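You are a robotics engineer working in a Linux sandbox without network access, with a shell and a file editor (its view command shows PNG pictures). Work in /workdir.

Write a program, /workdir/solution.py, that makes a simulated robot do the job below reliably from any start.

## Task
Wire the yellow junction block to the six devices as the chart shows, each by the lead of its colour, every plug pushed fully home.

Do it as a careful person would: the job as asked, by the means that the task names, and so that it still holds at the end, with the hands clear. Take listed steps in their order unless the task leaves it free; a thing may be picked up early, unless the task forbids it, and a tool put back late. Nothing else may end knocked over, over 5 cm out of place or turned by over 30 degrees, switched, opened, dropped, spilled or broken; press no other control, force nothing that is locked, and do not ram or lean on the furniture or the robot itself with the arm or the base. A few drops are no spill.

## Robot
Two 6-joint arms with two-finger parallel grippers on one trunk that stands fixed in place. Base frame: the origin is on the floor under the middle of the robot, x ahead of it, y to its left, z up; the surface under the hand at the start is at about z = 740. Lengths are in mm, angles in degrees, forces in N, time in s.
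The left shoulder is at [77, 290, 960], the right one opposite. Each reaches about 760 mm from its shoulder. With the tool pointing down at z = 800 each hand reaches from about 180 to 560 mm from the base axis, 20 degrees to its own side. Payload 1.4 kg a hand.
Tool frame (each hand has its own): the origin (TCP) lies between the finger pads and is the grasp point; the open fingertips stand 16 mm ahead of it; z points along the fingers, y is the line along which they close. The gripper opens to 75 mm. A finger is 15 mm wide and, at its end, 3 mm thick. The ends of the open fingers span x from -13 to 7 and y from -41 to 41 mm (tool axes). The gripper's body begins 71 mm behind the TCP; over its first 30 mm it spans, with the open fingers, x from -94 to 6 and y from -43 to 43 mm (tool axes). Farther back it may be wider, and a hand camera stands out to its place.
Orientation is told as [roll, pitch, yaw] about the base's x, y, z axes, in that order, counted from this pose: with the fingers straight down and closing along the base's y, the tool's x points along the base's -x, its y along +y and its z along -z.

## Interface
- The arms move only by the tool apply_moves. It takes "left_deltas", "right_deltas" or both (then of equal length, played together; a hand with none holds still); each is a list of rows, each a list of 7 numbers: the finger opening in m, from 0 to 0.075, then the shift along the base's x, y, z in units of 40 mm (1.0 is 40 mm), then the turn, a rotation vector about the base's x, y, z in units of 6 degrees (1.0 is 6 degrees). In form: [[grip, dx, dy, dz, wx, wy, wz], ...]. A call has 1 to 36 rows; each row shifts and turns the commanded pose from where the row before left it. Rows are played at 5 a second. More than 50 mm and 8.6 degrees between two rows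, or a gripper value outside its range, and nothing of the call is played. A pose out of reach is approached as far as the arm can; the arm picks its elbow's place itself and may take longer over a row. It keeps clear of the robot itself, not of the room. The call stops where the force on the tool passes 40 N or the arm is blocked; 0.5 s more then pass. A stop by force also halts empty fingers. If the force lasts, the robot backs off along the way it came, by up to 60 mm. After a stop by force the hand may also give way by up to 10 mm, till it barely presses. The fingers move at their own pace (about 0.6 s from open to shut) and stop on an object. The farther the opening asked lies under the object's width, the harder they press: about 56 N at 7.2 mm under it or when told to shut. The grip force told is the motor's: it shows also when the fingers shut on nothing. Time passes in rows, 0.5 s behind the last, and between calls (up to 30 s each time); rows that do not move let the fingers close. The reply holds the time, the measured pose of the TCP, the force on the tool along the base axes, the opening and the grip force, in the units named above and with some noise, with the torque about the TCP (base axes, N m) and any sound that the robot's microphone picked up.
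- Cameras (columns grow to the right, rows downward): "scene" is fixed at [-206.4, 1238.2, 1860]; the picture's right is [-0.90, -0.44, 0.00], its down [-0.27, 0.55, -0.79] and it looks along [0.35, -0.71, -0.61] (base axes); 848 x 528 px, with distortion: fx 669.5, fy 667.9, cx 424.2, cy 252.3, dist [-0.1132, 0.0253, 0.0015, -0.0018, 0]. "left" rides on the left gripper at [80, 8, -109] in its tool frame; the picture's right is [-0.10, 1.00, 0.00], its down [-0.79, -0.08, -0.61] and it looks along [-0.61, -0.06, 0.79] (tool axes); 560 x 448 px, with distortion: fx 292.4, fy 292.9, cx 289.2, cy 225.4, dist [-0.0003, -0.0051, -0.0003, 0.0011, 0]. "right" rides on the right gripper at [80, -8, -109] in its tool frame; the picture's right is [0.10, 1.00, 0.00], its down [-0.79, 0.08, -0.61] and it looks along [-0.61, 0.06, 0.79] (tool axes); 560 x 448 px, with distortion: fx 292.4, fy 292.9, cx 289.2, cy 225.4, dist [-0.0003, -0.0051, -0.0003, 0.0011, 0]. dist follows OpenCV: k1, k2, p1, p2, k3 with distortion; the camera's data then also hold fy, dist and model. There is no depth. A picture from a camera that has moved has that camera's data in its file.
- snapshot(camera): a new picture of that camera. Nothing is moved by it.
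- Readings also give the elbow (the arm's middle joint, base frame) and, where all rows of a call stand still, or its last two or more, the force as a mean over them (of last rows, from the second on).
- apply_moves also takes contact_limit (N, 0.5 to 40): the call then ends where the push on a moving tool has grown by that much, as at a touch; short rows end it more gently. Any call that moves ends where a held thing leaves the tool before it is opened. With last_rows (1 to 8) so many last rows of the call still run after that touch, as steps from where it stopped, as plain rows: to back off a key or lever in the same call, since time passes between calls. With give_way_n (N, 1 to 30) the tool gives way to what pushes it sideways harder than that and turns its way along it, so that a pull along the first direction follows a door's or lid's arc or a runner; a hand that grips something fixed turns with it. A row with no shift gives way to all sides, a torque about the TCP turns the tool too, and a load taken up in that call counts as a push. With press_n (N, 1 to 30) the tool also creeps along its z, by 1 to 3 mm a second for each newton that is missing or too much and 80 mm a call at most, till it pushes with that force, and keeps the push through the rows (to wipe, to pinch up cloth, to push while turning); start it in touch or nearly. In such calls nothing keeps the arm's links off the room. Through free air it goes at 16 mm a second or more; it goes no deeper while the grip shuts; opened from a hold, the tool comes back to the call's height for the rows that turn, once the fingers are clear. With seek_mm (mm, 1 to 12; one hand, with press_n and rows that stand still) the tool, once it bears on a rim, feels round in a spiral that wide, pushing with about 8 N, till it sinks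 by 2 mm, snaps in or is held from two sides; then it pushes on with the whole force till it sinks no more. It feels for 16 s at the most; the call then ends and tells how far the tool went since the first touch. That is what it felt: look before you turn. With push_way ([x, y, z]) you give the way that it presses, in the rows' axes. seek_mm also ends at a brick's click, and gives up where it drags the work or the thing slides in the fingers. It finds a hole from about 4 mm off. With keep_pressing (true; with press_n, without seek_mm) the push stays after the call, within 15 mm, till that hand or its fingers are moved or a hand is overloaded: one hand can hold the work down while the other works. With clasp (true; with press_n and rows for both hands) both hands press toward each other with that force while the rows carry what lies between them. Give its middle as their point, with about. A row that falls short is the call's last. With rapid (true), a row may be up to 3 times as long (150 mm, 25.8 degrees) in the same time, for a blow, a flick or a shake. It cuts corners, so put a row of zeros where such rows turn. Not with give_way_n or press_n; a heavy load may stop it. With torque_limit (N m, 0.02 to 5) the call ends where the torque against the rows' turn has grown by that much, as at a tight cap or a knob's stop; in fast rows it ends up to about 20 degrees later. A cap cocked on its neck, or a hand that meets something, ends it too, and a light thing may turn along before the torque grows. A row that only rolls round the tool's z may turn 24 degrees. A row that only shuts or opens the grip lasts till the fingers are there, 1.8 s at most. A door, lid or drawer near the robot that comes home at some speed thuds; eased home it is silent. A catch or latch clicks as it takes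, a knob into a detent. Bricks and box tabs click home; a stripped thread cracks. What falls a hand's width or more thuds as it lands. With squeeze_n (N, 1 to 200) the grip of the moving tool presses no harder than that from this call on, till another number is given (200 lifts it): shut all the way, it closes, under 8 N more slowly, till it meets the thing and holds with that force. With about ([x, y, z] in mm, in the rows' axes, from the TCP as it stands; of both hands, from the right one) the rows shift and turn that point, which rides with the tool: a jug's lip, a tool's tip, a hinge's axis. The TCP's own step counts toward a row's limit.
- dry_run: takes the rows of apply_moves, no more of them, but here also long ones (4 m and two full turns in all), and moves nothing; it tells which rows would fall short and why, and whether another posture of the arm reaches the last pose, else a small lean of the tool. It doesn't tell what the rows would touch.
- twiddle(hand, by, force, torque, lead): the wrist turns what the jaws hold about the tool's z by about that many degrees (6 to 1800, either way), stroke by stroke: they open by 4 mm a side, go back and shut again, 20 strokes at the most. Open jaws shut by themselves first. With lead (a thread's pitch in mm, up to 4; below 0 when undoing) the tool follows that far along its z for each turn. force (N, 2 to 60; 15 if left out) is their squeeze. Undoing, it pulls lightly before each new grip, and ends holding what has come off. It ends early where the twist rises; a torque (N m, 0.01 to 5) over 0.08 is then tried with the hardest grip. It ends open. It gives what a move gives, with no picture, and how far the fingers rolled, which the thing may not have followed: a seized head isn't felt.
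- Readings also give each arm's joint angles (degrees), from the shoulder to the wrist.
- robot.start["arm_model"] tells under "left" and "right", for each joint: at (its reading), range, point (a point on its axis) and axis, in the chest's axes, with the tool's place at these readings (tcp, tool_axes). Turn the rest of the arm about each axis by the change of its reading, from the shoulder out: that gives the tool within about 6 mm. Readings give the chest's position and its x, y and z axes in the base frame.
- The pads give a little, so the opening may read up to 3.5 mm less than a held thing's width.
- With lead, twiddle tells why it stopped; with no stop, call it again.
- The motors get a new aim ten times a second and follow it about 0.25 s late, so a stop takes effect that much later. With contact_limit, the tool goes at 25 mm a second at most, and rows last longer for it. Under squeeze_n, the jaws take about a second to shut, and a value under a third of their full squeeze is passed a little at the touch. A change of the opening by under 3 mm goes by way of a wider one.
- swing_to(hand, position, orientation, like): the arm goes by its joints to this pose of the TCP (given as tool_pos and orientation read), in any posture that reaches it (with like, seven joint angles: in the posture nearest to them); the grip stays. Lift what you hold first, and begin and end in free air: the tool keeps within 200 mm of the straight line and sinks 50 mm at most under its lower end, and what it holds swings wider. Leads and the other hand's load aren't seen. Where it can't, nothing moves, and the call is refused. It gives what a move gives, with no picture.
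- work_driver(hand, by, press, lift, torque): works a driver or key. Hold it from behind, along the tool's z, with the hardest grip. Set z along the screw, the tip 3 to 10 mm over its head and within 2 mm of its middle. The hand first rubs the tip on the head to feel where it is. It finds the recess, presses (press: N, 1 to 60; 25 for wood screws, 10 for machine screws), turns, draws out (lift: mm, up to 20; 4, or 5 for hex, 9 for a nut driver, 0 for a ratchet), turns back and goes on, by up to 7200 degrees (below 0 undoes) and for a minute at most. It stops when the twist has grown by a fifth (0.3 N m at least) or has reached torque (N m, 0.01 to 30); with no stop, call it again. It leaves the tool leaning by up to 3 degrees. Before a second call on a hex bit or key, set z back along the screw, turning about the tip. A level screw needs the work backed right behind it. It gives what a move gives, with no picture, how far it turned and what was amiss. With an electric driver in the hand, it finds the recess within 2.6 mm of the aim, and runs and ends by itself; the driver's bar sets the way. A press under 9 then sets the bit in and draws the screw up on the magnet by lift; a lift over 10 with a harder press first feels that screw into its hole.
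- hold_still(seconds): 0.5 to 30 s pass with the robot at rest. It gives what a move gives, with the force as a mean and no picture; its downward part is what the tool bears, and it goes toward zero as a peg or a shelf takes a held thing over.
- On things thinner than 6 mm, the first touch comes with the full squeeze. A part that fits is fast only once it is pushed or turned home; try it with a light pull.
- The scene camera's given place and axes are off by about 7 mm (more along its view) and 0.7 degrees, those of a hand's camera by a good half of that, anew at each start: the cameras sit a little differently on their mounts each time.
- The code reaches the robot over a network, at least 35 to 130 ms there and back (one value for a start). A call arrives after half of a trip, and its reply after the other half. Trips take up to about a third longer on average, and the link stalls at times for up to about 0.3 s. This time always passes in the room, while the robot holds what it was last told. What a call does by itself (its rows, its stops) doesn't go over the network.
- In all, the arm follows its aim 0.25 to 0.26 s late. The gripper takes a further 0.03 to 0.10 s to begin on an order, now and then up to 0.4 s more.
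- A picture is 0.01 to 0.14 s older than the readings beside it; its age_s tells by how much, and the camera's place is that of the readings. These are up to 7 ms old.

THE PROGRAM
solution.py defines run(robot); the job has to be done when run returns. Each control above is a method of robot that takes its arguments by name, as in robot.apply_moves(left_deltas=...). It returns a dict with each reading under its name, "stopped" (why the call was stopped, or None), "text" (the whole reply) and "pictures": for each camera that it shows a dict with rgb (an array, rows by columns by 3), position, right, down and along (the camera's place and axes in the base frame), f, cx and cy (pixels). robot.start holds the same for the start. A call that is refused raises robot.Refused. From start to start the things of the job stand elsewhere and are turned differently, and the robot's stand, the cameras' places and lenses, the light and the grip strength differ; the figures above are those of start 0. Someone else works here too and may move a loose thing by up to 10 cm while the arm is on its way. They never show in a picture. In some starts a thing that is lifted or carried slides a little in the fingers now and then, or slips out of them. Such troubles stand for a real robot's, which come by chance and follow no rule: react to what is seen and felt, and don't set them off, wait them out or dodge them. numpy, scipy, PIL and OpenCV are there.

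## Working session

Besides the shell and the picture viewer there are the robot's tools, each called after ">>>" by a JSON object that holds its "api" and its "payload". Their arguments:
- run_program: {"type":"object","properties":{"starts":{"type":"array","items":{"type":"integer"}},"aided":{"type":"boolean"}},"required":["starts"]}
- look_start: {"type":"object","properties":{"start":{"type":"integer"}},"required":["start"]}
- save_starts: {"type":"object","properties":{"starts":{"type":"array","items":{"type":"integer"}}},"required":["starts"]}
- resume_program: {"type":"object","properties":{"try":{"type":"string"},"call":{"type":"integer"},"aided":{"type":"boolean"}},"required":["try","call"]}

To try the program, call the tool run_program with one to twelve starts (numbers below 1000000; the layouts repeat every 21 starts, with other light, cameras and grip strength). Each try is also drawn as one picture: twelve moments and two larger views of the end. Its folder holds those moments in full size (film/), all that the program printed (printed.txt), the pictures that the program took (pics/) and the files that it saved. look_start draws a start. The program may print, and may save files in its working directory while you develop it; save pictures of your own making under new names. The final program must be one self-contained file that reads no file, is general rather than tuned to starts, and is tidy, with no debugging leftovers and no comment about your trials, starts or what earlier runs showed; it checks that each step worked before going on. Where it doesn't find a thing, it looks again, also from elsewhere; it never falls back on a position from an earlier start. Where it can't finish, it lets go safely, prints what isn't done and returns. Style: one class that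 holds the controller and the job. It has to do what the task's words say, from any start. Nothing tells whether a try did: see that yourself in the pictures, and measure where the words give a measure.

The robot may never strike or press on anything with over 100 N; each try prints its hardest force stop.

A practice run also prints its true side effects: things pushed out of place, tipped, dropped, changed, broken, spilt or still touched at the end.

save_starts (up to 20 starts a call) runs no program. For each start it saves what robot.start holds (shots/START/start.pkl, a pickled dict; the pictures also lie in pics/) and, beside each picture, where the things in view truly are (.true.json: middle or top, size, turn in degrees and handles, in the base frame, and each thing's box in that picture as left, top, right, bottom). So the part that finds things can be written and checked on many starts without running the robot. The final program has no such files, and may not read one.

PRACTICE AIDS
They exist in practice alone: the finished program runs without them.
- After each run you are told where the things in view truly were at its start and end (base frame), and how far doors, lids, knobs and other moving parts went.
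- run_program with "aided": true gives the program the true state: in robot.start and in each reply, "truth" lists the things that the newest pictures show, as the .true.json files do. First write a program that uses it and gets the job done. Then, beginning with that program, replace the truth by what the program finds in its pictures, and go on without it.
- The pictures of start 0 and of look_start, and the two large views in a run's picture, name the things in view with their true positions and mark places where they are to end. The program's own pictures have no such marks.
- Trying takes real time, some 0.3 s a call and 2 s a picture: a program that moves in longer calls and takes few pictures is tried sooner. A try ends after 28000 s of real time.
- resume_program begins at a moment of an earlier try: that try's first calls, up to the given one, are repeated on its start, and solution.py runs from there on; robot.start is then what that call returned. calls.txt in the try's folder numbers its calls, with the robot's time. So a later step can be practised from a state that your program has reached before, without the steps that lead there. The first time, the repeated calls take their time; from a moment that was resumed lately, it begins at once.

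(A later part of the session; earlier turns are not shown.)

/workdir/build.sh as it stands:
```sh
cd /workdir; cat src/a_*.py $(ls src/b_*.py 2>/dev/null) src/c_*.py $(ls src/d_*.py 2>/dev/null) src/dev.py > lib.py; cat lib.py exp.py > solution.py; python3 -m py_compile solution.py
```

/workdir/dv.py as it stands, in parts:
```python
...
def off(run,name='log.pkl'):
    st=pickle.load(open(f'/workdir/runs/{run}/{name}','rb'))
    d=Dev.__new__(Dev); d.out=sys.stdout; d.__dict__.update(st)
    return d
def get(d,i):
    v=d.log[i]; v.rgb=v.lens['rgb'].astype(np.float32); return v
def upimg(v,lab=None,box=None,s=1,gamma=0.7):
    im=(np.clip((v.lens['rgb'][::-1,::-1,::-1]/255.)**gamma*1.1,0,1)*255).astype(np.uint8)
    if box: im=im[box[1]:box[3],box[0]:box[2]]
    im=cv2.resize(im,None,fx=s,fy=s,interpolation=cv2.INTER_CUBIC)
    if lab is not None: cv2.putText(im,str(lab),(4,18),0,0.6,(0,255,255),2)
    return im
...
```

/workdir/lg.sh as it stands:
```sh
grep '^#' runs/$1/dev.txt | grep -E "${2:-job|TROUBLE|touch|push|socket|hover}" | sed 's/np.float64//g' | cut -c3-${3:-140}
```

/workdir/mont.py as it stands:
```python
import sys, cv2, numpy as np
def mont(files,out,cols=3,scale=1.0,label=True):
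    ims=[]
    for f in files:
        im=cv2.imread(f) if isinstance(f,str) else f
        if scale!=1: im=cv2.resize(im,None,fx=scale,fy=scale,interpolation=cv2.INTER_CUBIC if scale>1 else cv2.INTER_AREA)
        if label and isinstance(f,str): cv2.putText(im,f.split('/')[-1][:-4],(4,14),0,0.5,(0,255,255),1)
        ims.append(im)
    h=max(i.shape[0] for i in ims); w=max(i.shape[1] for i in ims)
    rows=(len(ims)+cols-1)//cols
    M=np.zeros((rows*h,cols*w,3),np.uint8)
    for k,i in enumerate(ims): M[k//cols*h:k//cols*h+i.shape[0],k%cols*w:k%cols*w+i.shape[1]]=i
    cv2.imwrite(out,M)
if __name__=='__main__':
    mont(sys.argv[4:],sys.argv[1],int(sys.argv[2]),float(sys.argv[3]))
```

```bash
        """How often something has been tried near a place."""
        return sum(own == what and np.linalg.norm(spot[:2] - place[:2]) < 25 for own, spot in self.tries)

    def landing(self, hand, colour):
        """The socket for the held plug and the way down that leave the other plug best placed; or None."""
        choices = []
        for first, second in permutations(self.ends(colour)):
            if hand in self.pluggers[first]:
                outward = np.sign(self.sockets[second] - self.sockets[first])
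                spots = np.array([(x, self.sockets[first] + outward * apart)
                                  for x in (-90, -110, -130) for apart in range(90, 300, 10)])
                costs = (5 * self.crowding(spots, colour) + np.abs(spots[:, 1] - self.sockets[second]) / 1200
                         - spots[:, 0] / 1000 + [0.3 * self.tried(("lay", colour), spot) for spot in spots])
                choices += [(cost, first, second, outward, spot) for cost, spot in zip(costs, spots)]
        best = None
        for cost, first, second, outward, spot in sorted(choices, key=lambda choice: choice[0]):
            if best and cost > best.cost:
                break
            way = self.way_down(hand, spot, first)
            if all(self.can_reach(hand, pose) for pose in way):
                cost += 2 * (1 - self.handy(spot + (10, 0), second, (0, 25 * outward, 45 * outward)))
                if best is None or cost < best.cost:
                    best = SimpleNamespace(cost=cost, socket=first, spot=spot, way=way)
        return best

    def resting_place(self, job):
        """A clear place for what the hand holds, from which it is easily taken to its socket."""
        sockets = [socket for socket in self.ends(job.colour) if socket not in self.pushed & self.home]
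        anchors = [self.socket(socket)[:2] for socket in self.ends(job.colour) if socket not in sockets]
        nearest = min(sockets, key=lambda socket: abs(self.sockets[socket] - self.tool(job.hand)[1, 3]))
        spots = np.array([(x, y) for x in range(-160, -60, 20) for y in range(-360, 400, 20)], float)
        costs = (5 * self.crowding(spots, job.colour) + np.linalg.norm(spots - (-90, self.sockets[nearest]), axis=1) / 400
                 + [0.3 * self.tried(("lay", job.colour), spot) for spot in spots])
        best, least = job.grasp, np.inf
        for cost, k, yaw in sorted((cost + abs(yaw) / 60, k, yaw) for k, cost in enumerate(costs) for yaw in range(-90, 91, 30)):
            if cost > least:
                break
            goal = lying(spots[k], yaw)
            if all(np.linalg.norm(spots[k] - anchor) < CABLE - 80 for anchor in anchors) and self.can_take(job.hand, goal, job.lean):
                cost += 2 * (1 - max(self.handy(spots[k], socket, (yaw - 35, yaw, yaw + 35)) for socket in sockets))
                if cost < least:
                    best, least = goal, cost
        self.tries.append((("lay", job.colour), middle_of(best)))
        return best

    def hindrance(self, plugs):
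        """For each loose lead: how much the later ones get buried, at best, if it is the next."""
        def cover(colour, plug):
            loop = loop_between(*(self.sockets[k] for k in self.ends(colour)))
            body = carry(plug.pose, np.outer((-45, -30, -15, 0), X))[:, None, :2]
            return np.exp(-(np.linalg.norm(loop - body, axis=2).min() / 25) ** 2)

        colours = list({plug.colour: None for plug in plugs if len(self.missing(plug.colour)) == 2})
        free = np.array([[1 - 0.8 * cover(colour, plug) for plug in plugs] for colour in colours])
        now = np.array([1 - 0.7 * min(1, plug.obstruction) for plug in plugs])
        least = {}
        for order in permutations(range(len(colours))) if colours else ():
            cost = 0.0
            for place, k in enumerate(order[1:], 1):
                buried = 1 - (now * free[list(order[:place])].prod(0))[[plug.colour == colours[k] for plug in plugs]]
                cost += buried.prod() + 0.1 * buried.sum()
            least[colours[order[0]]] = min(cost, least.get(colours[order[0]], cost))
        return least

    def job(self, take, colour, hand, grasp, cost, landing=None, **details):
        """One step: take hold, hoist the lead if there is a landing, then plug in if there is a socket, else lay down.

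        A half-wired lead comes first, and what has failed before gets dearer.
        """
        cost += (self.tried(("take", colour), middle_of(grasp)) - 5 * (len(self.missing(colour)) == 1)
                 - SIDE[hand] * grasp[1, 3] / 5000 + (landing.cost if landing else 0))
        details = {"lean": LEAN, "socket": landing and landing.socket, "rescue": True, **details}
        return SimpleNamespace(take=take, colour=colour, hand=hand, grasp=grasp, cost=cost, landing=landing, **details)

    def plug_jobs(self, plugs, landing):
        """Steps that take a lying plug to its socket, or only to a better place."""
        hindrance = self.hindrance(plugs)
        for plug, hand in product(plugs, SIDE):
            colour, sockets, cost = plug.colour, self.missing(plug.colour), 3 * plug.obstruction
            job = partial(self.job, self.take_plug, colour, hand, plug=plug.pose)
            grasp = self.grasp_of(hand, plug.pose)
            if grasp is None:
                if self.can_take(hand, plug.pose, STEEP):
                    yield job(plug.pose, cost + 2.4, lean=STEEP)
            elif len(sockets) == 1 and hand in self.pluggers[sockets[0]]:
                yield job(grasp, cost, socket=sockets[0], rescue=False)
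            elif len(sockets) == 2 and landing(hand, colour):
                yield job(grasp, cost + hindrance[colour], landing(hand, colour), rescue=False)
            else:
                yield job(grasp, cost + 2.2)

    def socket_jobs(self, landing):
        """Steps that pull a plug out again: to hoist its lead anew, or to seat it afresh."""
        for socket in self.home:
            colour = self.wanted[socket]
            for hand in self.pluggers[socket]:
                job = partial(self.job, self.take_from_socket, colour, hand, frame(place=self.socket(socket)), source=socket)
                if self.missing(colour) and landing(hand, colour):
                    yield job(2.0, landing(hand, colour))
                elif not self.missing(colour) and socket in self.doubtful:
                    yield job(10.0, socket=socket)

    def cable_jobs(self, landing):
        """Steps that take a loose lead by its cable and lay it out anew."""
        for colour in COLOURS:
            for piece in cable_pieces(self.sights, colour) if len(self.missing(colour)) == 2 else ():
                for hand in SIDE:
                    lean = next((lean for lean in (LEAN, STEEP) if self.can_take(hand, piece, lean)), None)
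                    if lean:
                        cost = RESCUE + 3 * obstruction(self.sights, piece, colour) + 3 * (not landing(hand, colour))
                        yield self.job(self.take_cable, colour, hand, piece, cost, landing(hand, colour), lean=lean, socket=None)

    def next_job(self, plugs):
        landing = lru_cache(None)(self.landing)
        jobs = [*self.plug_jobs(plugs, landing), *self.socket_jobs(landing)]
        if all(job.cost > RESCUE for job in jobs):
            jobs += self.cable_jobs(landing)
        return min(jobs, key=lambda job: job.cost, default=None)

    # ------------------------------------------------------------ the job

    def carry_out(self, job):
        hold = job.take(job)
        try:
            if job.landing:
                self.tries.append((("lay", job.colour), job.landing.spot))
                self.hoist(job.hand, job.landing.way)
            if job.socket is not None:
                self.plug_in(job.hand, hold, job.socket)
        finally:
            if self.holding(job.hand):
                self.put_down(job, hold)

    def wire(self):
        """Looks, does the best step, and looks again, until every plug is seen in its socket."""
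        thorough = False
        for _ in range(60):
            plugs = self.survey(thorough)
            self.note('plugs', [(p.colour, middle_of(p.pose)[:2].round().tolist(), round(heading(p.pose[:3, 0])), round(p.match, 2), round(p.obstruction, 2)) for p in plugs], sorted(self.home), 'lost', self.pushed - self.home, 'doubt', self.doubtful)
            loose = len(self.wanted) - len(self.home)
            if not loose and not self.doubtful:
                break
            job = self.next_job(plugs)
            if not thorough and (job is None or job.rescue and len(plugs) < loose):
                thorough = True
                continue
            if job is None:
                break
            thorough = False
            self.note('== job', job.take.__name__[5:], job.colour, middle_of(job.grasp)[:2].round(), job.hand[0], job.socket, round(float(job.cost), 1), job.landing and job.landing.spot.round())
            if job.rescue:
                self.tries.append((("take", job.colour), middle_of(job.grasp)))
            try:
                self.carry_out(job)
            except Trouble as trouble:
                print(f"Trying again: {trouble}.")
                self.note('TROUBLE', trouble)
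                self.tries.append((("take", job.colour), middle_of(job.grasp)))
                self.let_go(job.hand)
        self.note('== end')

    def work(self):
        try:
            self.prepare()
            self.wire()
        except Trouble as trouble:
            print(f"Stopped: {trouble}.")
            for hand in SIDE:
                with suppress(Trouble):
                    self.let_go(hand)
                    self.park(hand)
        undone = [colour for colour in COLOURS if not self.wanted or set(self.ends(colour)) - (self.home - self.doubtful)]
        print(f"Not done: the {', '.join(undone)} lead(s)." if undone else "All six leads are plugged in.")
E
python3 - <<'E'
p='/workdir/src/d_job.py'; s=open(p).read()
s=s.replace('''    def hoist(self, job):
        """Draws the held lead out from under the others, and lays it on top of them."""
        hand = job.hand
        way = self.way_up(hand)
        self.draw(hand, *way)
        shift, turn = gap(way[-1], job.way[0])
        shares = (1 - np.cos(np.linspace(0, np.pi, 14 + int(np.linalg.norm(shift) / 30))[1:])) / 2
        glide = [frame(spin(share * turn) @ way[-1][:3, :3], way[-1][:3, 3] + share * shift) for share in shares]
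        self.go(hand, *glide, step=48, rest=6)
        self.go(hand, *job.way[1:3], step=12)
        self.go(hand, *job.way[3:], step=20)
''','''    def hoist(self, hand, way_down):
        """Draws the held lead out from under the others, and lays it on top of them."""
        *way_up, top = self.way_up(hand)
        self.draw(hand, *way_up, top)
        shift, turn = gap(top, way_down[0])
        shares = (1 - np.cos(np.linspace(0, np.pi, 14 + int(np.linalg.norm(shift) / 30))[1:])) / 2
        glide = [frame(spin(share * turn) @ top[:3, :3], top[:3, 3] + share * shift) for share in shares]
        self.go(hand, *glide, step=48, rest=6)
        self.go(hand, *way_down[1:3], step=12)
        self.go(hand, *way_down[3:], step=20)
''')
open(p,'w').write(s)
p='/workdir/src/c_ctrl.py'; s=open(p).read()
s=s.replace("self.setbacks = []                               # colour and place of each try that led nowhere","self.tries = []                                  # what was tried where")
open(p,'w').write(s)
p='/workdir/src/a_head.py'; s=open(p).read()
s=s.replace("from itertools import","from contextlib import suppress\nfrom functools import lru_cache, partial\nfrom itertools import")
s=s.replace("HOLD_AT =","STEEP = 10.0                       # a lean that reaches nearer to the trunk\nHOLD_AT =")
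s=s.replace("CARRY_Z =","PLUG_WIDTHS = (10.5, 15.0)         # what the opening reads on a plug\nCARRY_Z =")
s=s.replace("GIVE =","RESCUE = 3.5                       # the least cost of taking a lead by its cable\nGIVE =")
open(p,'w').write(s)
p='/workdir/src/dev.py'; s=open(p).read()
a=s.index('    def play(s'); b=s.index('    def look(s')
s=s[:a]+'''    def play(s, h, rows, **o):
        r=super().play(h,rows,**o); R=s.reply
        T=s.tool(h); e=gap(s.reading(h),s.arms[h].aim)
        s.say('  t',R['time'],h[0],'n',len(rows),o,'tcp',T[:3,3].round(1),'lag',e[0].round(1),'F',R[h+'_contact_force'],'w',R[h+'_width'],R[h+'_grip_force'],(R['stopped'] or '')[:110], *[l for l in s.heard.split('\\n') if not l.startswith(('left_','right_','chest','time','left joints','right joints','stopped'))])
        return r
'''+s[b:]
s=s.replace("if not s.aided: return\n        v=s.look","if not (s.aided and SPY): return\n        v=s.look")
s=s.replace("class Dev(Wiring):","SPY=False\nclass Dev(Wiring):")
s=s.replace("'snap','sights','aided')}","'snap','sights','aided','popped','heard')}")
open(p,'w').write(s)
s=open('/workdir/dv.py').read()
s=s.replace("return Sight(","return sight_of(").replace("c,m=S.cover(S.rays.reshape(-1,3),pose)","c,m=silhouette(SimpleNamespace(eye=S.camera[:3,3],focal=S.lens['f'],rays=S.rays.reshape(-1,3)),pose)")
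open('/workdir/dv.py','w').write(s)
E
cat > exp.py <<'E'
RESUME=None
class Run(Dev):
    def prepare(s):
        if s.robot.start['time']>1:
            s.restore(RESUME)
            for h in SIDE: s.arms[h].aim=s.reading(h)
        else:
            super().prepare(); s.report(); s.dump('cal.pkl')
def run(robot):
    d=Run(robot); t=time.process_time()
    try: d.work()
    finally:
        d.dump(); print('cpu',round(time.process_time()-t))
E
sh build.sh; python3 -m pyflakes solution.py 2>&1 | head; cat > t9.py <<'E'
from dv import *
# replay the planner on recorded surveys
for run in ('014_start0','014_start4'):
    d=off(run); looks=[]; L=open(f'runs/{run}/dev.txt').read().split('\n'); import re
    d.tries=[]; d.doubtful=set(); d.popped=False; d.move=lambda *a,**k:None; d.park=lambda h:None; d.reply={'time':0}
    for l in L:
        if l.startswith('LOOK'): looks.append(int(l.split()[1]))
        if l.startswith('#') and ' plugs ' in l:
            sv=[i for i in looks[-4:]]; it=iter(sv); d.look=lambda h:get(d,next(it))
            m=re.search(r'(\[[\d, ]*\]) lost (.*)',l); d.pushed=set(eval(m.group(1)))|eval(m.group(2))
            t=time.time(); P=d.survey(False); j=d.next_job(P)
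            print(l.split()[1],[(p.colour[:3],round(p.obstruction,2)) for p in P if p.obstruction>.1],j and (j.take.__name__,j.colour,middle_of(j.grasp)[:2].round(),j.hand,j.socket,round(j.cost,1)),round(time.time()-t,1))
E
python3 t9.py 2>&1 | sed 's/np.float64//g;s/array//g' | cut -c1-200
```

```text
python3.13: No module named pyflakes
93.9 [('gre', 0.15)] ('take_plug', 'yellow', ([ -58., -168.]), 'right', 8, (0.7)) 4.5
172.3 [('gre', 0.62), ('gre', 0.31)] ('take_plug', 'yellow', ([ -95., -117.]), 'right', 5, (-5.0)) 4.1
216.1 [('gre', 0.35)] ('take_plug', 'grey', ([-94., -14.]), 'left', 0, (0.6)) 3.3
295.9 [('bla', 0.49)] ('take_plug', 'grey', ([ -92., -161.]), 'right', 9, (-5.0)) 3.3
337.9 [('bla', 0.26)] ('take_plug', 'purple', ([-103.,  372.]), 'left', 7, (0.5)) 2.2
414.9 [('bla', 0.39)] ('take_plug', 'purple', ([-92., -18.]), 'right', 3, (-5.0)) 3.1
458.2 [('ora', 0.76), ('bla', 0.35)] ('take_plug', 'orange', ([-77., 248.]), 'left', 1, (0.4)) 1.8
535.4 [('bla', 0.33)] ('take_plug', 'orange', ([-84., 307.]), 'left', 11, (-5.1)) 2.3
580.0 [('bla', 0.67)] ('take_plug', 'black', ([-72.,  24.]), 'right', 10, (0.6)) 1.3
657.6 [('gre', 0.24)] ('take_plug', 'black', ([-114.,  -73.]), 'right', 4, (-5.0)) 2.3
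700.2 [('gre', 0.15), ('gre', 0.32)] ('take_plug', 'green', ([ -74., -366.]), 'right', 2, (1.1)) 0.8
776.9 [('gre', 0.52)] ('take_plug', 'green', ([-117.,  136.]), 'left', 6, (-3.5)) 1.6
824.0 [] ('take_from_socket', 'black', ([-20., -57.]), 'right', 4, (-2.9)) 0.7
850.4 [] ('take_from_socket', 'black', ([-20., -57.]), 'right', 4, (-2.9)) 0.8
81.2 [] ('take_plug', 'yellow', ([-123., -269.]), 'right', 5, (0.5)) 3.7
157.9 [('yel', 0.1)] ('take_plug', 'yellow', ([-103., -213.]), 'right', 8, (-4.7)) 3.6
199.2 [] ('take_plug', 'purple', ([-93., 382.]), 'left', 6, (0.3)) 3.2
278.5 [('ora', 0.52)] ('take_plug', 'purple', ([-78., -11.]), 'right', 3, (-5.0)) 4.2
326.1 [('ora', 0.31)] ('take_plug', 'orange', ([-86., 272.]), 'left', 1, (0.2)) 3.0
400.6 [] ('take_plug', 'orange', ([-92., 326.]), 'left', 11, (-5.1)) 3.4
447.9 [] ('take_plug', 'black', ([-74.,  38.]), 'right', 10, (0.4)) 2.5
526.1 [('gre', 0.15)] ('take_plug', 'black', ([-76., -59.]), 'right', 4, (-5.0)) 2.0
570.1 [('gre', 0.3)] ('take_plug', 'grey', ([ -79., -143.]), 'right', 9, (0.3)) 1.6
647.0 [('gre', 0.27)] ('take_plug', 'grey', ([-142.,   55.]), 'left', 0, (-4.9)) 1.4
692.3 [('gre', 0.34)] ('take_plug', 'green', ([ -81., -394.]), 'right', 2, (0.3)) 0.7
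769.1 [('gre', 0.3)] ('take_plug', 'green', ([-98., 122.]), 'left', 7, (-4.1)) 1.1
858.5 [] ('take_plug', 'green', ([-85., 258.]), 'left', 7, (-5.1)) 0.8
897.6 [] None 0.3
```

```bash
cd /workdir && tail -3 runs/014_start0/calls.txt | cut -c1-120; awk '/ 700\.[0-9]| 69[0-9]\.[0-9]/' runs/014_start0/calls.txt | cut -c1-100 | tail -4; sed -i "s#^RESUME=.*#RESUME='/workdir/runs/014_start0/log.pkl'#" exp.py; sh build.sh
```

```text
636 850.4 s apply_moves
637 850.5 s snapshot
638 850.6 s snapshot
517 697.6 s snapshot
518 700.2 s apply_moves
519 700.3 s snapshot
520 700.4 s snapshot
```

>>> {"api": "resume_program", "payload": {"try": "014_start0", "call": 636}}

```text
start 0: the program ran to its end; ended at 1008 s after 82 calls; force stops 0; side effects: none; picture: runs/015_start0/film.png
truly, at the start (base frame, mm): grey lead middle [290.0, -1.0, 744.0]; grey plug middle [370.0, 116.0, 747.0], turned -56.0 degrees; grey plug middle [440.0, 10.0, 747.0], turned -68.0 degrees; orange lead middle [320.0, 250.0, 743.0]; orange plug middle [457.0, 271.0, 747.0], turned -99.0 degrees; orange plug middle [444.0, 188.0, 747.0], turned -99.0 degrees; green lead middle [322.0, -350.0, 743.0]; green plug middle [429.0, -262.0, 747.0], turned -68.0 degrees; green plug middle [460.0, -340.0, 747.0], turned -68.0 degrees; purple lead middle [297.0, 360.0, 743.0]; purple plug middle [430.0, 399.0, 747.0], turned -91.0 degrees; purple plug middle [428.0, 315.0, 747.0], turned -91.0 degrees; black lead middle [331.0, 99.0, 743.0]; black plug middle [464.0, 136.0, 747.0], turned -90.0 degrees; black plug middle [463.0, 52.0, 747.0], turned -93.0 degrees; yellow lead middle [343.0, -107.0, 743.0]
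truly, at the end (base frame, mm): grey lead middle [406.0, -28.0, 766.0]; grey plug middle [514.0, -166.0, 780.0], turned 89.0 degrees; grey plug middle [514.0, 119.0, 780.0], turned -89.0 degrees; orange lead middle [408.0, 232.0, 764.0]; orange plug middle [514.0, 82.0, 780.0], turned -91.0 degrees; orange plug middle [514.0, 369.0, 780.0], turned 90.0 degrees; green lead middle [420.0, 166.0, 770.0]; green plug middle [514.0, 44.0, 780.0], turned -91.0 degrees; green plug middle [514.0, 292.0, 781.0], turned -89.0 degrees; purple lead middle [390.0, 112.0, 760.0]; purple plug middle [514.0, 216.0, 780.0], turned -89.0 degrees; purple plug middle [513.0, 6.0, 781.0], turned -91.0 degrees; black lead middle [403.0, -185.0, 766.0]; black plug middle [514.0, -32.0, 780.0], turned -90.0 degrees; black plug middle [513.0, -320.0, 779.0], turned -91.0 degrees; yellow lead middle [388.0, -156.0, 757.0]
All six leads are plugged in.
cpu 5
```

```bash
cd /workdir; sh lg.sh 015_start0 'job|TROUBLE|pull|push|socket|width|caught'; grep -B6 -A6 -m1 "pull 6" runs/015_start0/dev.txt | cut -c1-170; grep -A3 "n [234][0-9] {'contact_limit': 10" runs/015_start0/dev.txt | cut -c1-170 | head -8
```

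```text
887.6 == job from_socket black [-20. -57.] r 4 -2.9 [ -90. -347.]
897.7 width 12.7
898.9 pull 6 -5.1 False
900.0 pull 10 -56.9 True
946.4 socket 4 [[-1.3, 0.3]]
956.4 push [0. 0. 0.] True deep 8.3 pulled -1.7
970.0 == job plug black [-105. -348.] r 10 -5.1 None
979.1 width 12.7
986.0 socket 10 [[0.4, -0.2]]
993.8 push [0. 0. 0.] True deep 4.7 pulled -3.1
  t 892.8 r n 16 {} tcp [-36.8 -56.   81.6] lag [ 0.9 -1.  -1.1] F [-2.0, -1.5, 0.4] w 26.0 0.0 
  t 895.5 r n 10 {'contact_limit': 9} tcp [-26.3 -57.7  51.8] lag [ 0.4  0.7 -1.2] F [-1.8, -1.4, -0.2] w 26.0 0.2 
  t 896.7 r n 3 {} tcp [-25.6 -56.9  50.1] lag [ 0.2  0.6 -0.8] F [-2.8, -2.2, 0.6] w 26.0 0.0 
  t 897.7 r n 1 {} tcp [-25.8 -57.8  50. ] lag [ 0.4  1.5 -0.7] F [1.0, 0.8, 0.3] w 12.7 55.4 
# 897.7 width 12.7
  t 898.9 r n 3 {} tcp [-30.7 -55.7  49.4] lag [-29.7 -10.   -8.5] F [8.6, 2.1, -0.9] w 12.7 56.0 
# 898.9 pull 6 -5.1 False
  t 900.0 r n 3 {} tcp [-79.4 -71.1  40.2] lag [-3.1  0.1 -0.1] F [1.3, 1.2, -0.7] w 12.7 56.5  heard: pop
# 900.0 pull 10 -56.9 True
  t 901.2 r n 3 {} tcp [-56.6 -57.5  48.9] lag [0.7 0.5 1.7] F [1.6, 0.9, -0.1] w 12.7 56.4 
  t 924.3 r n 35 {'contact_limit': 10} tcp [-91.4 -57.8 587.9] lag [-1.9  0.3  2.1] F [0.0, 0.5, 1.1] w 12.7 55.6 
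  t 930.6 r n 28 {} tcp [ -53.7 -345.7  588.2] lag [-1.3 -1.2  1.7] F [-0.9, 0.5, -1.9] w 12.7 55.9 
  t 934.5 r n 17 {} tcp [-108.9 -346.2  421.7] lag [-1.  -0.8 -1.8] F [0.6, 0.1, 1.7] w 12.7 55.8 
  t 924.3 r n 35 {'contact_limit': 10} tcp [-91.4 -57.8 587.9] lag [-1.9  0.3  2.1] F [0.0, 0.5, 1.1] w 12.7 55.6 
  t 930.6 r n 28 {} tcp [ -53.7 -345.7  588.2] lag [-1.3 -1.2  1.7] F [-0.9, 0.5, -1.9] w 12.7 55.9 
  t 934.5 r n 17 {} tcp [-108.9 -346.2  421.7] lag [-1.  -0.8 -1.8] F [0.6, 0.1, 1.7] w 12.7 55.8 
  t 938.7 r n 18 {} tcp [-150.  -116.3  170.9] lag [-0.1  1.4 -0.9] F [-1.5, -0.8, 0.1] w 12.7 55.6 
```

```bash
cd /workdir && sed -i "s#^RESUME=.*#RESUME=None#" exp.py; sh build.sh
```

```text
(no output)
```

>>> {"api": "run_program", "payload": {"starts": [106,108,110,111,113,115,118,119]}}

```text
start 106: the program ran to its end; ended at 962 s after 476 calls; force stops 0; side effects: none; picture: runs/016_start106/film.png
truly, at the start (base frame, mm): grey lead middle [335.0, -50.0, 743.0]; grey plug middle [471.0, -21.0, 747.0], turned -96.0 degrees; grey plug middle [462.0, -105.0, 747.0], turned -96.0 degrees; orange lead middle [266.0, 198.0, 743.0]; orange plug middle [394.0, 251.0, 747.0], turned -85.0 degrees; orange plug middle [402.0, 168.0, 747.0], turned -85.0 degrees; green lead middle [255.0, -250.0, 743.0]; green plug middle [371.0, -174.0, 747.0], turned -74.0 degrees; green plug middle [394.0, -255.0, 747.0], turned -74.0 degrees; purple lead middle [339.0, 370.0, 743.0]; purple plug middle [475.0, 395.0, 747.0], turned -97.0 degrees; purple plug middle [465.0, 312.0, 747.0], turned -97.0 degrees; black lead middle [344.0, 90.0, 743.0]; black plug middle [477.0, 127.0, 747.0], turned -92.0 degrees; black plug middle [475.0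, 43.0, 747.0], turned -92.0 degrees; yellow lead middle [340.0, -219.0, 745.0]
truly, at the end (base frame, mm): grey lead middle [403.0, -24.0, 761.0]; grey plug middle [514.0, 120.0, 780.0], turned -89.0 degrees; grey plug middle [514.0, -166.0, 780.0], turned -90.0 degrees; orange lead middle [408.0, 232.0, 763.0]; orange plug middle [514.0, 82.0, 780.0], turned -91.0 degrees; orange plug middle [514.0, 369.0, 779.0], turned 89.0 degrees; green lead middle [420.0, 166.0, 770.0]; green plug middle [514.0, 44.0, 780.0], turned -92.0 degrees; green plug middle [514.0, 293.0, 781.0], turned -89.0 degrees; purple lead middle [391.0, 111.0, 758.0]; purple plug middle [514.0, 216.0, 780.0], turned -90.0 degrees; purple plug middle [514.0, 6.0, 780.0], turned -90.0 degrees; black lead middle [403.0, -182.0, 768.0]; black plug middle [513.0, -319.0, 780.0], turned 86.0 degrees; black plug middle [513.0, -34.0, 780.0], turned -87.0 degrees; yellow lead middle [390.0, -154.0, 758.0]
Trying again: the green plug did not go in.
All six leads are plugged in.
cpu 54

start 108: the program ran to its end; ended at 900 s after 426 calls; force stops 0; side effects: none; picture: runs/016_start108/film.png
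truly, at the start (base frame, mm): grey lead middle [267.0, 6.0, 744.0]; grey plug middle [390.0, 69.0, 747.0], turned -80.0 degrees; grey plug middle [404.0, -14.0, 747.0], turned -80.0 degrees; orange lead middle [286.0, 269.0, 743.0]; orange plug middle [422.0, 296.0, 747.0], turned -96.0 degrees; orange plug middle [413.0, 213.0, 747.0], turned -96.0 degrees; green lead middle [349.0, -338.0, 743.0]; green plug middle [467.0, -264.0, 747.0], turned -76.0 degrees; green plug middle [488.0, -346.0, 747.0], turned -76.0 degrees; purple lead middle [348.0, 372.0, 743.0]; purple plug middle [475.0, 428.0, 747.0], turned -84.0 degrees; purple plug middle [484.0, 344.0, 747.0], turned -84.0 degrees; black lead middle [349.0, 64.0, 743.0]; black plug middle [482.0, 102.0, 747.0], turned -91.0 degrees; black plug middle [480.0, 18.0, 747.0], turned -92.0 degrees; yellow lead middle [289.0, -146.0, 743.0]
truly, at the end (base frame, mm): grey lead middle [406.0, -29.0, 766.0]; grey plug middle [513.0, -166.0, 780.0], turned 89.0 degrees; grey plug middle [514.0, 119.0, 780.0], turned -89.0 degrees; orange lead middle [409.0, 232.0, 763.0]; orange plug middle [514.0, 82.0, 780.0], turned -91.0 degrees; orange plug middle [514.0, 369.0, 780.0], turned 90.0 degrees; green lead middle [420.0, 165.0, 768.0]; green plug middle [514.0, 44.0, 780.0], turned -91.0 degrees; green plug middle [513.0, 292.0, 781.0], turned -87.0 degrees; purple lead middle [391.0, 113.0, 760.0]; purple plug middle [514.0, 216.0, 780.0], turned -90.0 degrees; purple plug middle [514.0, 6.0, 780.0], turned -91.0 degrees; black lead middle [407.0, -182.0, 768.0]; black plug middle [514.0, -320.0, 780.0], turned 89.0 degrees; black plug middle [514.0, -33.0, 780.0], turned -89.0 degrees; yellow lead middle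 [387.0, -156.0, 756.0]
Trying again: the green plug did not go in.
All six leads are plugged in.
cpu 50

start 110: the program ran to its end; ended at 1005 s after 457 calls; force stops 0; side effects: none; picture: runs/016_start110/film.png
truly, at the start (base frame, mm): grey lead middle [335.0, -91.0, 743.0]; grey plug middle [445.0, -6.0, 747.0], turned -70.0 degrees; grey plug middle [474.0, -85.0, 747.0], turned -70.0 degrees; orange lead middle [285.0, 168.0, 743.0]; orange plug middle [423.0, 184.0, 747.0], turned -101.0 degrees; orange plug middle [407.0, 101.0, 747.0], turned -101.0 degrees; green lead middle [283.0, -275.0, 743.0]; green plug middle [419.0, -287.0, 747.0], turned -113.0 degrees; green plug middle [391.0, -363.0, 747.0], turned -110.0 degrees; purple lead middle [270.0, 335.0, 743.0]; purple plug middle [385.0, 413.0, 747.0], turned -73.0 degrees; purple plug middle [409.0, 332.0, 747.0], turned -73.0 degrees; black lead middle [276.0, 103.0, 744.0]; black plug middle [410.0, 137.0, 747.0], turned -93.0 degrees; black plug middle [406.0, 53.0, 747.0], turned -93.0 degrees; yellow lead middle [286.0, -193.0, 745.0]
truly, at the end (base frame, mm): grey lead middle [409.0, -21.0, 771.0]; grey plug middle [514.0, -166.0, 780.0], turned -90.0 degrees; grey plug middle [514.0, 120.0, 780.0], turned -90.0 degrees; orange lead middle [404.0, 225.0, 760.0]; orange plug middle [514.0, 370.0, 780.0], turned -90.0 degrees; orange plug middle [514.0, 82.0, 780.0], turned -90.0 degrees; green lead middle [396.0, 166.0, 760.0]; green plug middle [514.0, 293.0, 780.0], turned -90.0 degrees; green plug middle [514.0, 44.0, 780.0], turned -90.0 degrees; purple lead middle [401.0, 123.0, 767.0]; purple plug middle [514.0, 6.0, 780.0], turned -90.0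 degrees; purple plug middle [514.0, 216.0, 780.0], turned 90.0 degrees; black lead middle [406.0, -171.0, 764.0]; black plug middle [514.0, -320.0, 780.0], turned -91.0 degrees; black plug middle [514.0, -33.0, 780.0], turned 91.0 degrees; yellow lead middle [407.0, -155.0, 765.0]
Trying again: the green plug did not go in.
All six leads are plugged in.
cpu 58

start 111: the program ran to its end; ended at 923 s after 440 calls; force stops 0; side effects: none; picture: runs/016_start111/film.png
truly, at the start (base frame, mm): grey lead middle [298.0, -44.0, 745.0]; grey plug middle [357.0, 70.0, 747.0], turned -52.0 degrees; grey plug middle [439.0, 12.0, 747.0], turned -60.0 degrees; orange lead middle [320.0, 274.0, 743.0]; orange plug middle [459.0, 279.0, 747.0], turned -106.0 degrees; orange plug middle [436.0, 198.0, 747.0], turned -106.0 degrees; green lead middle [303.0, -350.0, 743.0]; green plug middle [418.0, -272.0, 747.0], turned -73.0 degrees; green plug middle [442.0, -352.0, 747.0], turned -73.0 degrees; purple lead middle [337.0, 422.0, 743.0]; purple plug middle [476.0, 426.0, 747.0], turned -106.0 degrees; purple plug middle [453.0, 345.0, 747.0], turned -106.0 degrees; black lead middle [337.0, 86.0, 743.0]; black plug middle [474.0, 138.0, 747.0], turned -85.0 degrees; black plug middle [461.0, 49.0, 747.0], turned -82.0 degrees; yellow lead middle [295.0, -102.0, 743.0]
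truly, at the end (base frame, mm): grey lead middle [407.0, -28.0, 762.0]; grey plug middle [514.0, -166.0, 780.0], turned 89.0 degrees; grey plug middle [514.0, 119.0, 780.0], turned -89.0 degrees; orange lead middle [418.0, 236.0, 766.0]; orange plug middle [514.0, 82.0, 780.0], turned -91.0 degrees; orange plug middle [514.0, 369.0, 780.0], turned 90.0 degrees; green lead middle [394.0, 163.0, 778.0]; green plug middle [514.0, 293.0, 781.0], turned -90.0 degrees; green plug middle [514.0, 44.0, 780.0], turned -89.0 degrees; purple lead middle [400.0, 113.0, 769.0]; purple plug middle [513.0, 6.0, 779.0], turned 91.0 degrees; purple plug middle [514.0, 216.0, 780.0], turned -90.0 degrees; black lead middle [404.0, -181.0, 763.0]; black plug middle [513.0, -319.0, 780.0], turned 88.0 degrees; black plug middle [514.0, -33.0, 780.0], turned -88.0 degrees; yellow lead middle [396.0, -182.0, 760.0]
Trying again: the green plug has moved.
Trying again: the green plug has moved.
Trying again: the green plug has moved.
All six leads are plugged in.
cpu 52

start 113: the program ran to its end; ended at 820 s after 377 calls; force stops 0; side effects: none; picture: runs/016_start113/film.png
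truly, at the start (base frame, mm): grey lead middle [294.0, -34.0, 744.0]; grey plug middle [444.0, -16.0, 747.0], turned -96.0 degrees; grey plug middle [403.0, -98.0, 747.0], turned -95.0 degrees; orange lead middle [278.0, 157.0, 744.0]; orange plug middle [414.0, 176.0, 747.0], turned -102.0 degrees; orange plug middle [396.0, 72.0, 747.0], turned -110.0 degrees; green lead middle [255.0, -189.0, 743.0]; green plug middle [393.0, -198.0, 747.0], turned -111.0 degrees; green plug middle [362.0, -276.0, 747.0], turned -111.0 degrees; purple lead middle [325.0, 356.0, 743.0]; purple plug middle [460.0, 388.0, 747.0], turned -94.0 degrees; purple plug middle [454.0, 305.0, 747.0], turned -94.0 degrees; black lead middle [332.0, 69.0, 743.0]; black plug middle [457.0, 121.0, 747.0], turned -90.0 degrees; black plug middle [470.0, 35.0, 747.0], turned -90.0 degrees; yellow lead middle [323.0, -94.0, 743.0]
truly, at the end (base frame, mm): grey lead middle [407.0, -29.0, 770.0]; grey plug middle [514.0, -166.0, 780.0], turned 89.0 degrees; grey plug middle [514.0, 119.0, 780.0], turned -89.0 degrees; orange lead middle [408.0, 229.0, 761.0]; orange plug middle [514.0, 82.0, 780.0], turned -90.0 degrees; orange plug middle [514.0, 369.0, 780.0], turned 62.0 degrees; green lead middle [395.0, 169.0, 765.0]; green plug middle [513.0, 292.0, 779.0], turned -90.0 degrees; green plug middle [514.0, 44.0, 780.0], turned -91.0 degrees; purple lead middle [390.0, 110.0, 763.0]; purple plug middle [513.0, 215.0, 781.0], turned -89.0 degrees; purple plug middle [514.0, 6.0, 780.0], turned -90.0 degrees; black lead middle [406.0, -181.0, 769.0]; black plug middle [514.0, -320.0, 780.0], turned 89.0 degrees; black plug middle [514.0, -32.0, 780.0], turned -90.0 degrees; yellow lead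 middle [393.0, -171.0, 766.0]
All six leads are plugged in.
cpu 55

start 115: the program ran to its end; ended at 793 s after 379 calls; force stops 0; side effects: none; picture: runs/016_start115/film.png
truly, at the start (base frame, mm): grey lead middle [310.0, 18.0, 744.0]; grey plug middle [443.0, -7.0, 747.0], turned -116.0 degrees; grey plug middle [415.0, -73.0, 747.0], turned -116.0 degrees; orange lead middle [346.0, 242.0, 743.0]; orange plug middle [479.0, 283.0, 747.0], turned -90.0 degrees; orange plug middle [478.0, 199.0, 747.0], turned -90.0 degrees; green lead middle [266.0, -354.0, 743.0]; green plug middle [381.0, -276.0, 747.0], turned -74.0 degrees; green plug middle [405.0, -357.0, 747.0], turned -74.0 degrees; purple lead middle [285.0, 364.0, 743.0]; purple plug middle [416.0, 406.0, 747.0], turned -90.0 degrees; purple plug middle [417.0, 322.0, 747.0], turned -90.0 degrees; black lead middle [339.0, 77.0, 744.0]; black plug middle [465.0, 141.0, 747.0], turned -77.0 degrees; black plug middle [471.0, 65.0, 747.0], turned -79.0 degrees; yellow lead middle [341.0, -120.0, 743.0]
truly, at the end (base frame, mm): grey lead middle [409.0, -20.0, 769.0]; grey plug middle [514.0, -166.0, 780.0], turned -90.0 degrees; grey plug middle [514.0, 119.0, 780.0], turned 20.0 degrees; orange lead middle [406.0, 230.0, 764.0]; orange plug middle [514.0, 82.0, 780.0], turned -90.0 degrees; orange plug middle [514.0, 369.0, 780.0], turned 90.0 degrees; green lead middle [395.0, 170.0, 765.0]; green plug middle [514.0, 293.0, 780.0], turned -90.0 degrees; green plug middle [514.0, 44.0, 780.0], turned -90.0 degrees; purple lead middle [391.0, 111.0, 760.0]; purple plug middle [514.0, 216.0, 780.0], turned -90.0 degrees; purple plug middle [513.0, 6.0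, 780.0], turned -91.0 degrees; black lead middle [420.0, -7.0, 743.0]; black plug middle [469.0, 130.0, 747.0], turned -32.0 degrees; black plug middle [516.0, 76.0, 747.0], turned -28.0 degrees; yellow lead middle [396.0, -163.0, 773.0]
Trying again: the green plug did not go in.
Stopped: the left hand cannot reach [-210.   90.  250.].
Not done: the black lead(s).
cpu 51

start 118: the program ran to its end; ended at 1084 s after 506 calls; force stops 0; side effects: none; picture: runs/016_start118/film.png
truly, at the start (base frame, mm): grey lead middle [296.0, -85.0, 746.0]; grey plug middle [397.0, 3.0, 747.0], turned -72.0 degrees; grey plug middle [437.0, -71.0, 747.0], turned -67.0 degrees; orange lead middle [329.0, 288.0, 743.0]; orange plug middle [469.0, 280.0, 747.0], turned -112.0 degrees; orange plug middle [436.0, 203.0, 747.0], turned -109.0 degrees; green lead middle [336.0, -292.0, 743.0]; green plug middle [474.0, -271.0, 747.0], turned -101.0 degrees; green plug middle [458.0, -353.0, 747.0], turned -101.0 degrees; purple lead middle [327.0, 322.0, 746.0]; purple plug middle [421.0, 415.0, 747.0], turned -65.0 degrees; purple plug middle [462.0, 358.0, 747.0], turned -61.0 degrees; black lead middle [340.0, 125.0, 743.0]; black plug middle [478.0, 142.0, 747.0], turned -100.0 degrees; black plug middle [463.0, 59.0, 747.0], turned -100.0 degrees; yellow lead middle [295.0, -135.0, 743.0]
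truly, at the end (base frame, mm): grey lead middle [403.0, -26.0, 759.0]; grey plug middle [513.0, 119.0, 780.0], turned -88.0 degrees; grey plug middle [514.0, -166.0, 780.0], turned -91.0 degrees; orange lead middle [403.0, 224.0, 761.0]; orange plug middle [514.0, 369.0, 781.0], turned -88.0 degrees; orange plug middle [513.0, 82.0, 780.0], turned -90.0 degrees; green lead middle [397.0, 159.0, 762.0]; green plug middle [514.0, 292.0, 781.0], turned -89.0 degrees; green plug middle [514.0, 43.0, 780.0], turned -88.0 degrees; purple lead middle [399.0, 120.0, 770.0]; purple plug middle [514.0, 6.0, 780.0], turned -90.0 degrees; purple plug middle [513.0, 215.0, 780.0], turned 92.0 degrees; black lead middle [402.0, -178.0, 763.0]; black plug middle [513.0, -33.0, 781.0], turned -88.0 degrees; black plug middle [513.0, -320.0, 780.0], turned -90.0 degrees; yellow lead middle [409.0, -161.0, 759.0]
Trying again: the orange plug did not go in.
All six leads are plugged in.
cpu 51

start 119: the program ran to its end; ended at 925 s after 433 calls; force stops 0; side effects: none; picture: runs/016_start119/film.png
truly, at the start (base frame, mm): grey lead middle [327.0, -66.0, 743.0]; grey plug middle [456.0, -15.0, 747.0], turned -86.0 degrees; grey plug middle [462.0, -99.0, 747.0], turned -86.0 degrees; orange lead middle [251.0, 286.0, 743.0]; orange plug middle [384.0, 246.0, 747.0], turned -124.0 degrees; orange plug middle [336.0, 176.0, 747.0], turned -124.0 degrees; green lead middle [284.0, -331.0, 743.0]; green plug middle [411.0, -276.0, 747.0], turned -84.0 degrees; green plug middle [420.0, -360.0, 747.0], turned -84.0 degrees; purple lead middle [288.0, 403.0, 743.0]; purple plug middle [425.0, 425.0, 747.0], turned -98.0 degrees; purple plug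 middle [412.0, 342.0, 747.0], turned -98.0 degrees; black lead middle [340.0, 54.0, 743.0]; black plug middle [470.0, 102.0, 747.0], turned -87.0 degrees; black plug middle [474.0, 18.0, 747.0], turned -87.0 degrees; yellow lead middle [299.0, -216.0, 743.0]
truly, at the end (base frame, mm): grey lead middle [403.0, -22.0, 761.0]; grey plug middle [514.0, 119.0, 780.0], turned -89.0 degrees; grey plug middle [514.0, -166.0, 780.0], turned -91.0 degrees; orange lead middle [404.0, 226.0, 758.0]; orange plug middle [514.0, 370.0, 780.0], turned -90.0 degrees; orange plug middle [514.0, 82.0, 780.0], turned -90.0 degrees; green lead middle [396.0, 166.0, 761.0]; green plug middle [514.0, 292.0, 781.0], turned -89.0 degrees; green plug middle [514.0, 44.0, 780.0], turned -90.0 degrees; purple lead middle [395.0, 119.0, 772.0]; purple plug middle [514.0, 6.0, 780.0], turned -90.0 degrees; purple plug middle [514.0, 216.0, 780.0], turned 90.0 degrees; black lead middle [403.0, -175.0, 762.0]; black plug middle [513.0, -32.0, 781.0], turned -89.0 degrees; black plug middle [514.0, -320.0, 780.0], turned -91.0 degrees; yellow lead middle [405.0, -163.0, 768.0]
Trying again: the black plug did not go in.
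All six leads are plugged in.
cpu 53
```

```bash
cd /workdir; for s in 106 108 110 111 113 115 118 119; do echo "== $s"; sh lg.sh 016_start$s 'chart' 200 | sed "s/'//g" | cut -d']' -f3; sh lg.sh 016_start$s 'TROUBLE|caught|False deep|job (from|cable)|job.* None [-0-9]' 110 | awk '/push/{printf "%s:%s/%s ", $1,$(NF-2),$NF; next}{print}'; done; sh lg.sh 016_start115 'plugs|job' 250 | tail -3
```

```text
== 106
 [0.97 0.95 0.97 0.93 0.97 0.96
378.4:-3.6/-22.8 547.8:-4.7/-26.2 676.1:-9.2/-27.5 764.5:-1.1/-22.1 775.2:-1.1/-22.7 787.1:-1.1/-23.8 798.9:-1.2/-24.4 852.9:2.0/-5.2 863.8:2.2/-5.7 874.7:1.8/-5.2 887.0:2.7/-4.1 899.6:-2.6/-28.9 910.6 TROUBLE the green plug did not go in
== 108
 [0.98 0.97 0.98 0.97 0.98 0.98
782.7:1.9/-5.5 794.1:2.1/-5.7 807.8:2.0/-5.4 819.3:1.7/-5.6 833.1:2.1/-5.5 849.7 TROUBLE the green plug did not go in
== 110
 [0.96 0.98 0.96 0.96 0.95 0.96
286.8 == job from_socket black [-20. -57.] r 10 -2.8 [-110.  -86.]
760.9:0.9/-6.7 774.8:0.9/-6.6 787.6:-3.1/-30.2 798.9:-3.3/-28.5 810.2:0.8/-6.3 822.4 TROUBLE the green plug did not go in
858.0:-5.2/-29.2 == 111
 [0.98 0.98 0.97 0.92 0.96 0.98
419.0:0.5/-24.6 762.2 TROUBLE the green plug has moved
777.6 TROUBLE the green plug has moved
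793.1 TROUBLE the green plug has moved
804.9 == job from_socket green [-20.  19.] l 2 -2.9 [-90. 249.]
== 113
 [0.97 0.98 0.98 0.96 0.96 0.95
782.9:3.7/-26.6 794.0:3.1/-28.1 == 115
 [0.95 0.97 0.97 0.83 0.94 0.97
667.8:3.6/-4.1 679.3:3.4/-4.5 689.3:0.1/-29.5 701.9:3.2/-4.2 715.8:3.3/-4.3 727.6 TROUBLE the green plug did not go in
== 118
 [0.98 0.98 0.96 0.87 0.96 0.98
304.0:7.2/-3.6 314.9:0.3/-24.3 526.5:1.7/-27.3 537.6:1.8/-5.9 548.7:-2.7/-26.7 560.9:1.6/-5.5 574.6:-2.8/-29.5 588.5 TROUBLE the orange plug did not go in
703.9:4.0/-4.1 715.2:2.6/-24.1 845.6:1.0/-25.1 856.8:0.9/-7.0 962.1 == job from_socket green [-20.  19.] l 2 -2.9 [-90. 249.]
== 119
 [0.98 0.98 0.97 0.97 0.98 0.97
562.8:4.0/-5.4 575.4:4.1/-5.5 589.2:4.4/-4.7 601.7:4.6/-4.4 615.4:4.4/-5.0 628.9 TROUBLE the black plug did not go in
739.5 plugs [('green', [-81.0, 255.0], 16, 0.99, 0.0), ('black', [-65.0, 103.0], 55, 0.97, 1.06)] [0, 1, 2, 3, 5, 7, 8, 9, 11] lost set() doubt set()
739.5 == job plug green [-81. 255.] l 6 -5.1 None
778.2 plugs [('black', [-65.0, 103.0], 55, 0.96, 1.04)] [0, 1, 2, 3, 5, 6, 7, 8, 9, 11] lost set() doubt set()
```

```bash
cd /workdir && cat >> dv.py <<'E'
def grasps(run):
    """(d, list of dicts) for each take_plug: survey looks, hover look, socket look, pushes"""
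    d=off(run); out=[]; looks=[]; cur=None
    for l in open(f'/workdir/runs/{run}/dev.txt'):
        l=l.replace('np.float64','')
        if l.startswith('LOOK'):
            i=int(l.split()[1]); looks.append(i)
            if cur is not None and d.log[i].opening<70: cur['looks'].append(i)
        elif '== job' in l:
            w=l.split(); xy=l[l.index('[')+1:l.index(']')].split()
            cur=dict(run=run,t=float(w[1]),kind=w[4],colour=w[5],xy=np.array(xy,float),survey=looks[-4:],looks=[],push=[],height=None); out.append(cur)
        elif l.startswith('#') and ' push ' in l:
            w=l.split(); cur['push'].append(('True' in l,float(w[-3]),float(w[-1])))
        elif l.startswith('#') and ' touch ' in l: cur['height']=float(l.split()[-1])
    return d,out
E
cat > t9.py <<'E'
from dv import *
ims=[]
for s in (106,108,110,111,113,115,118,119):
    d,G=grasps(f'016_start{s}')
    for g in G:
        if g['kind']=='plug' and g['push'] and not g['push'][0][0]:
            a=upimg(get(d,g['looks'][0]),f"{s} {g['t']:.0f} n{len(g['push'])} h{g['height']}",box=(195,270,345,420),s=1.3)
            b=upimg(get(d,g['looks'][1]),box=(215,190,325,340),s=1.3)
            ims.append(np.hstack([a,b]))
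mont(ims,'tmp/a.png',4)
E
python3 t9.py
```

```text
(no output)
```

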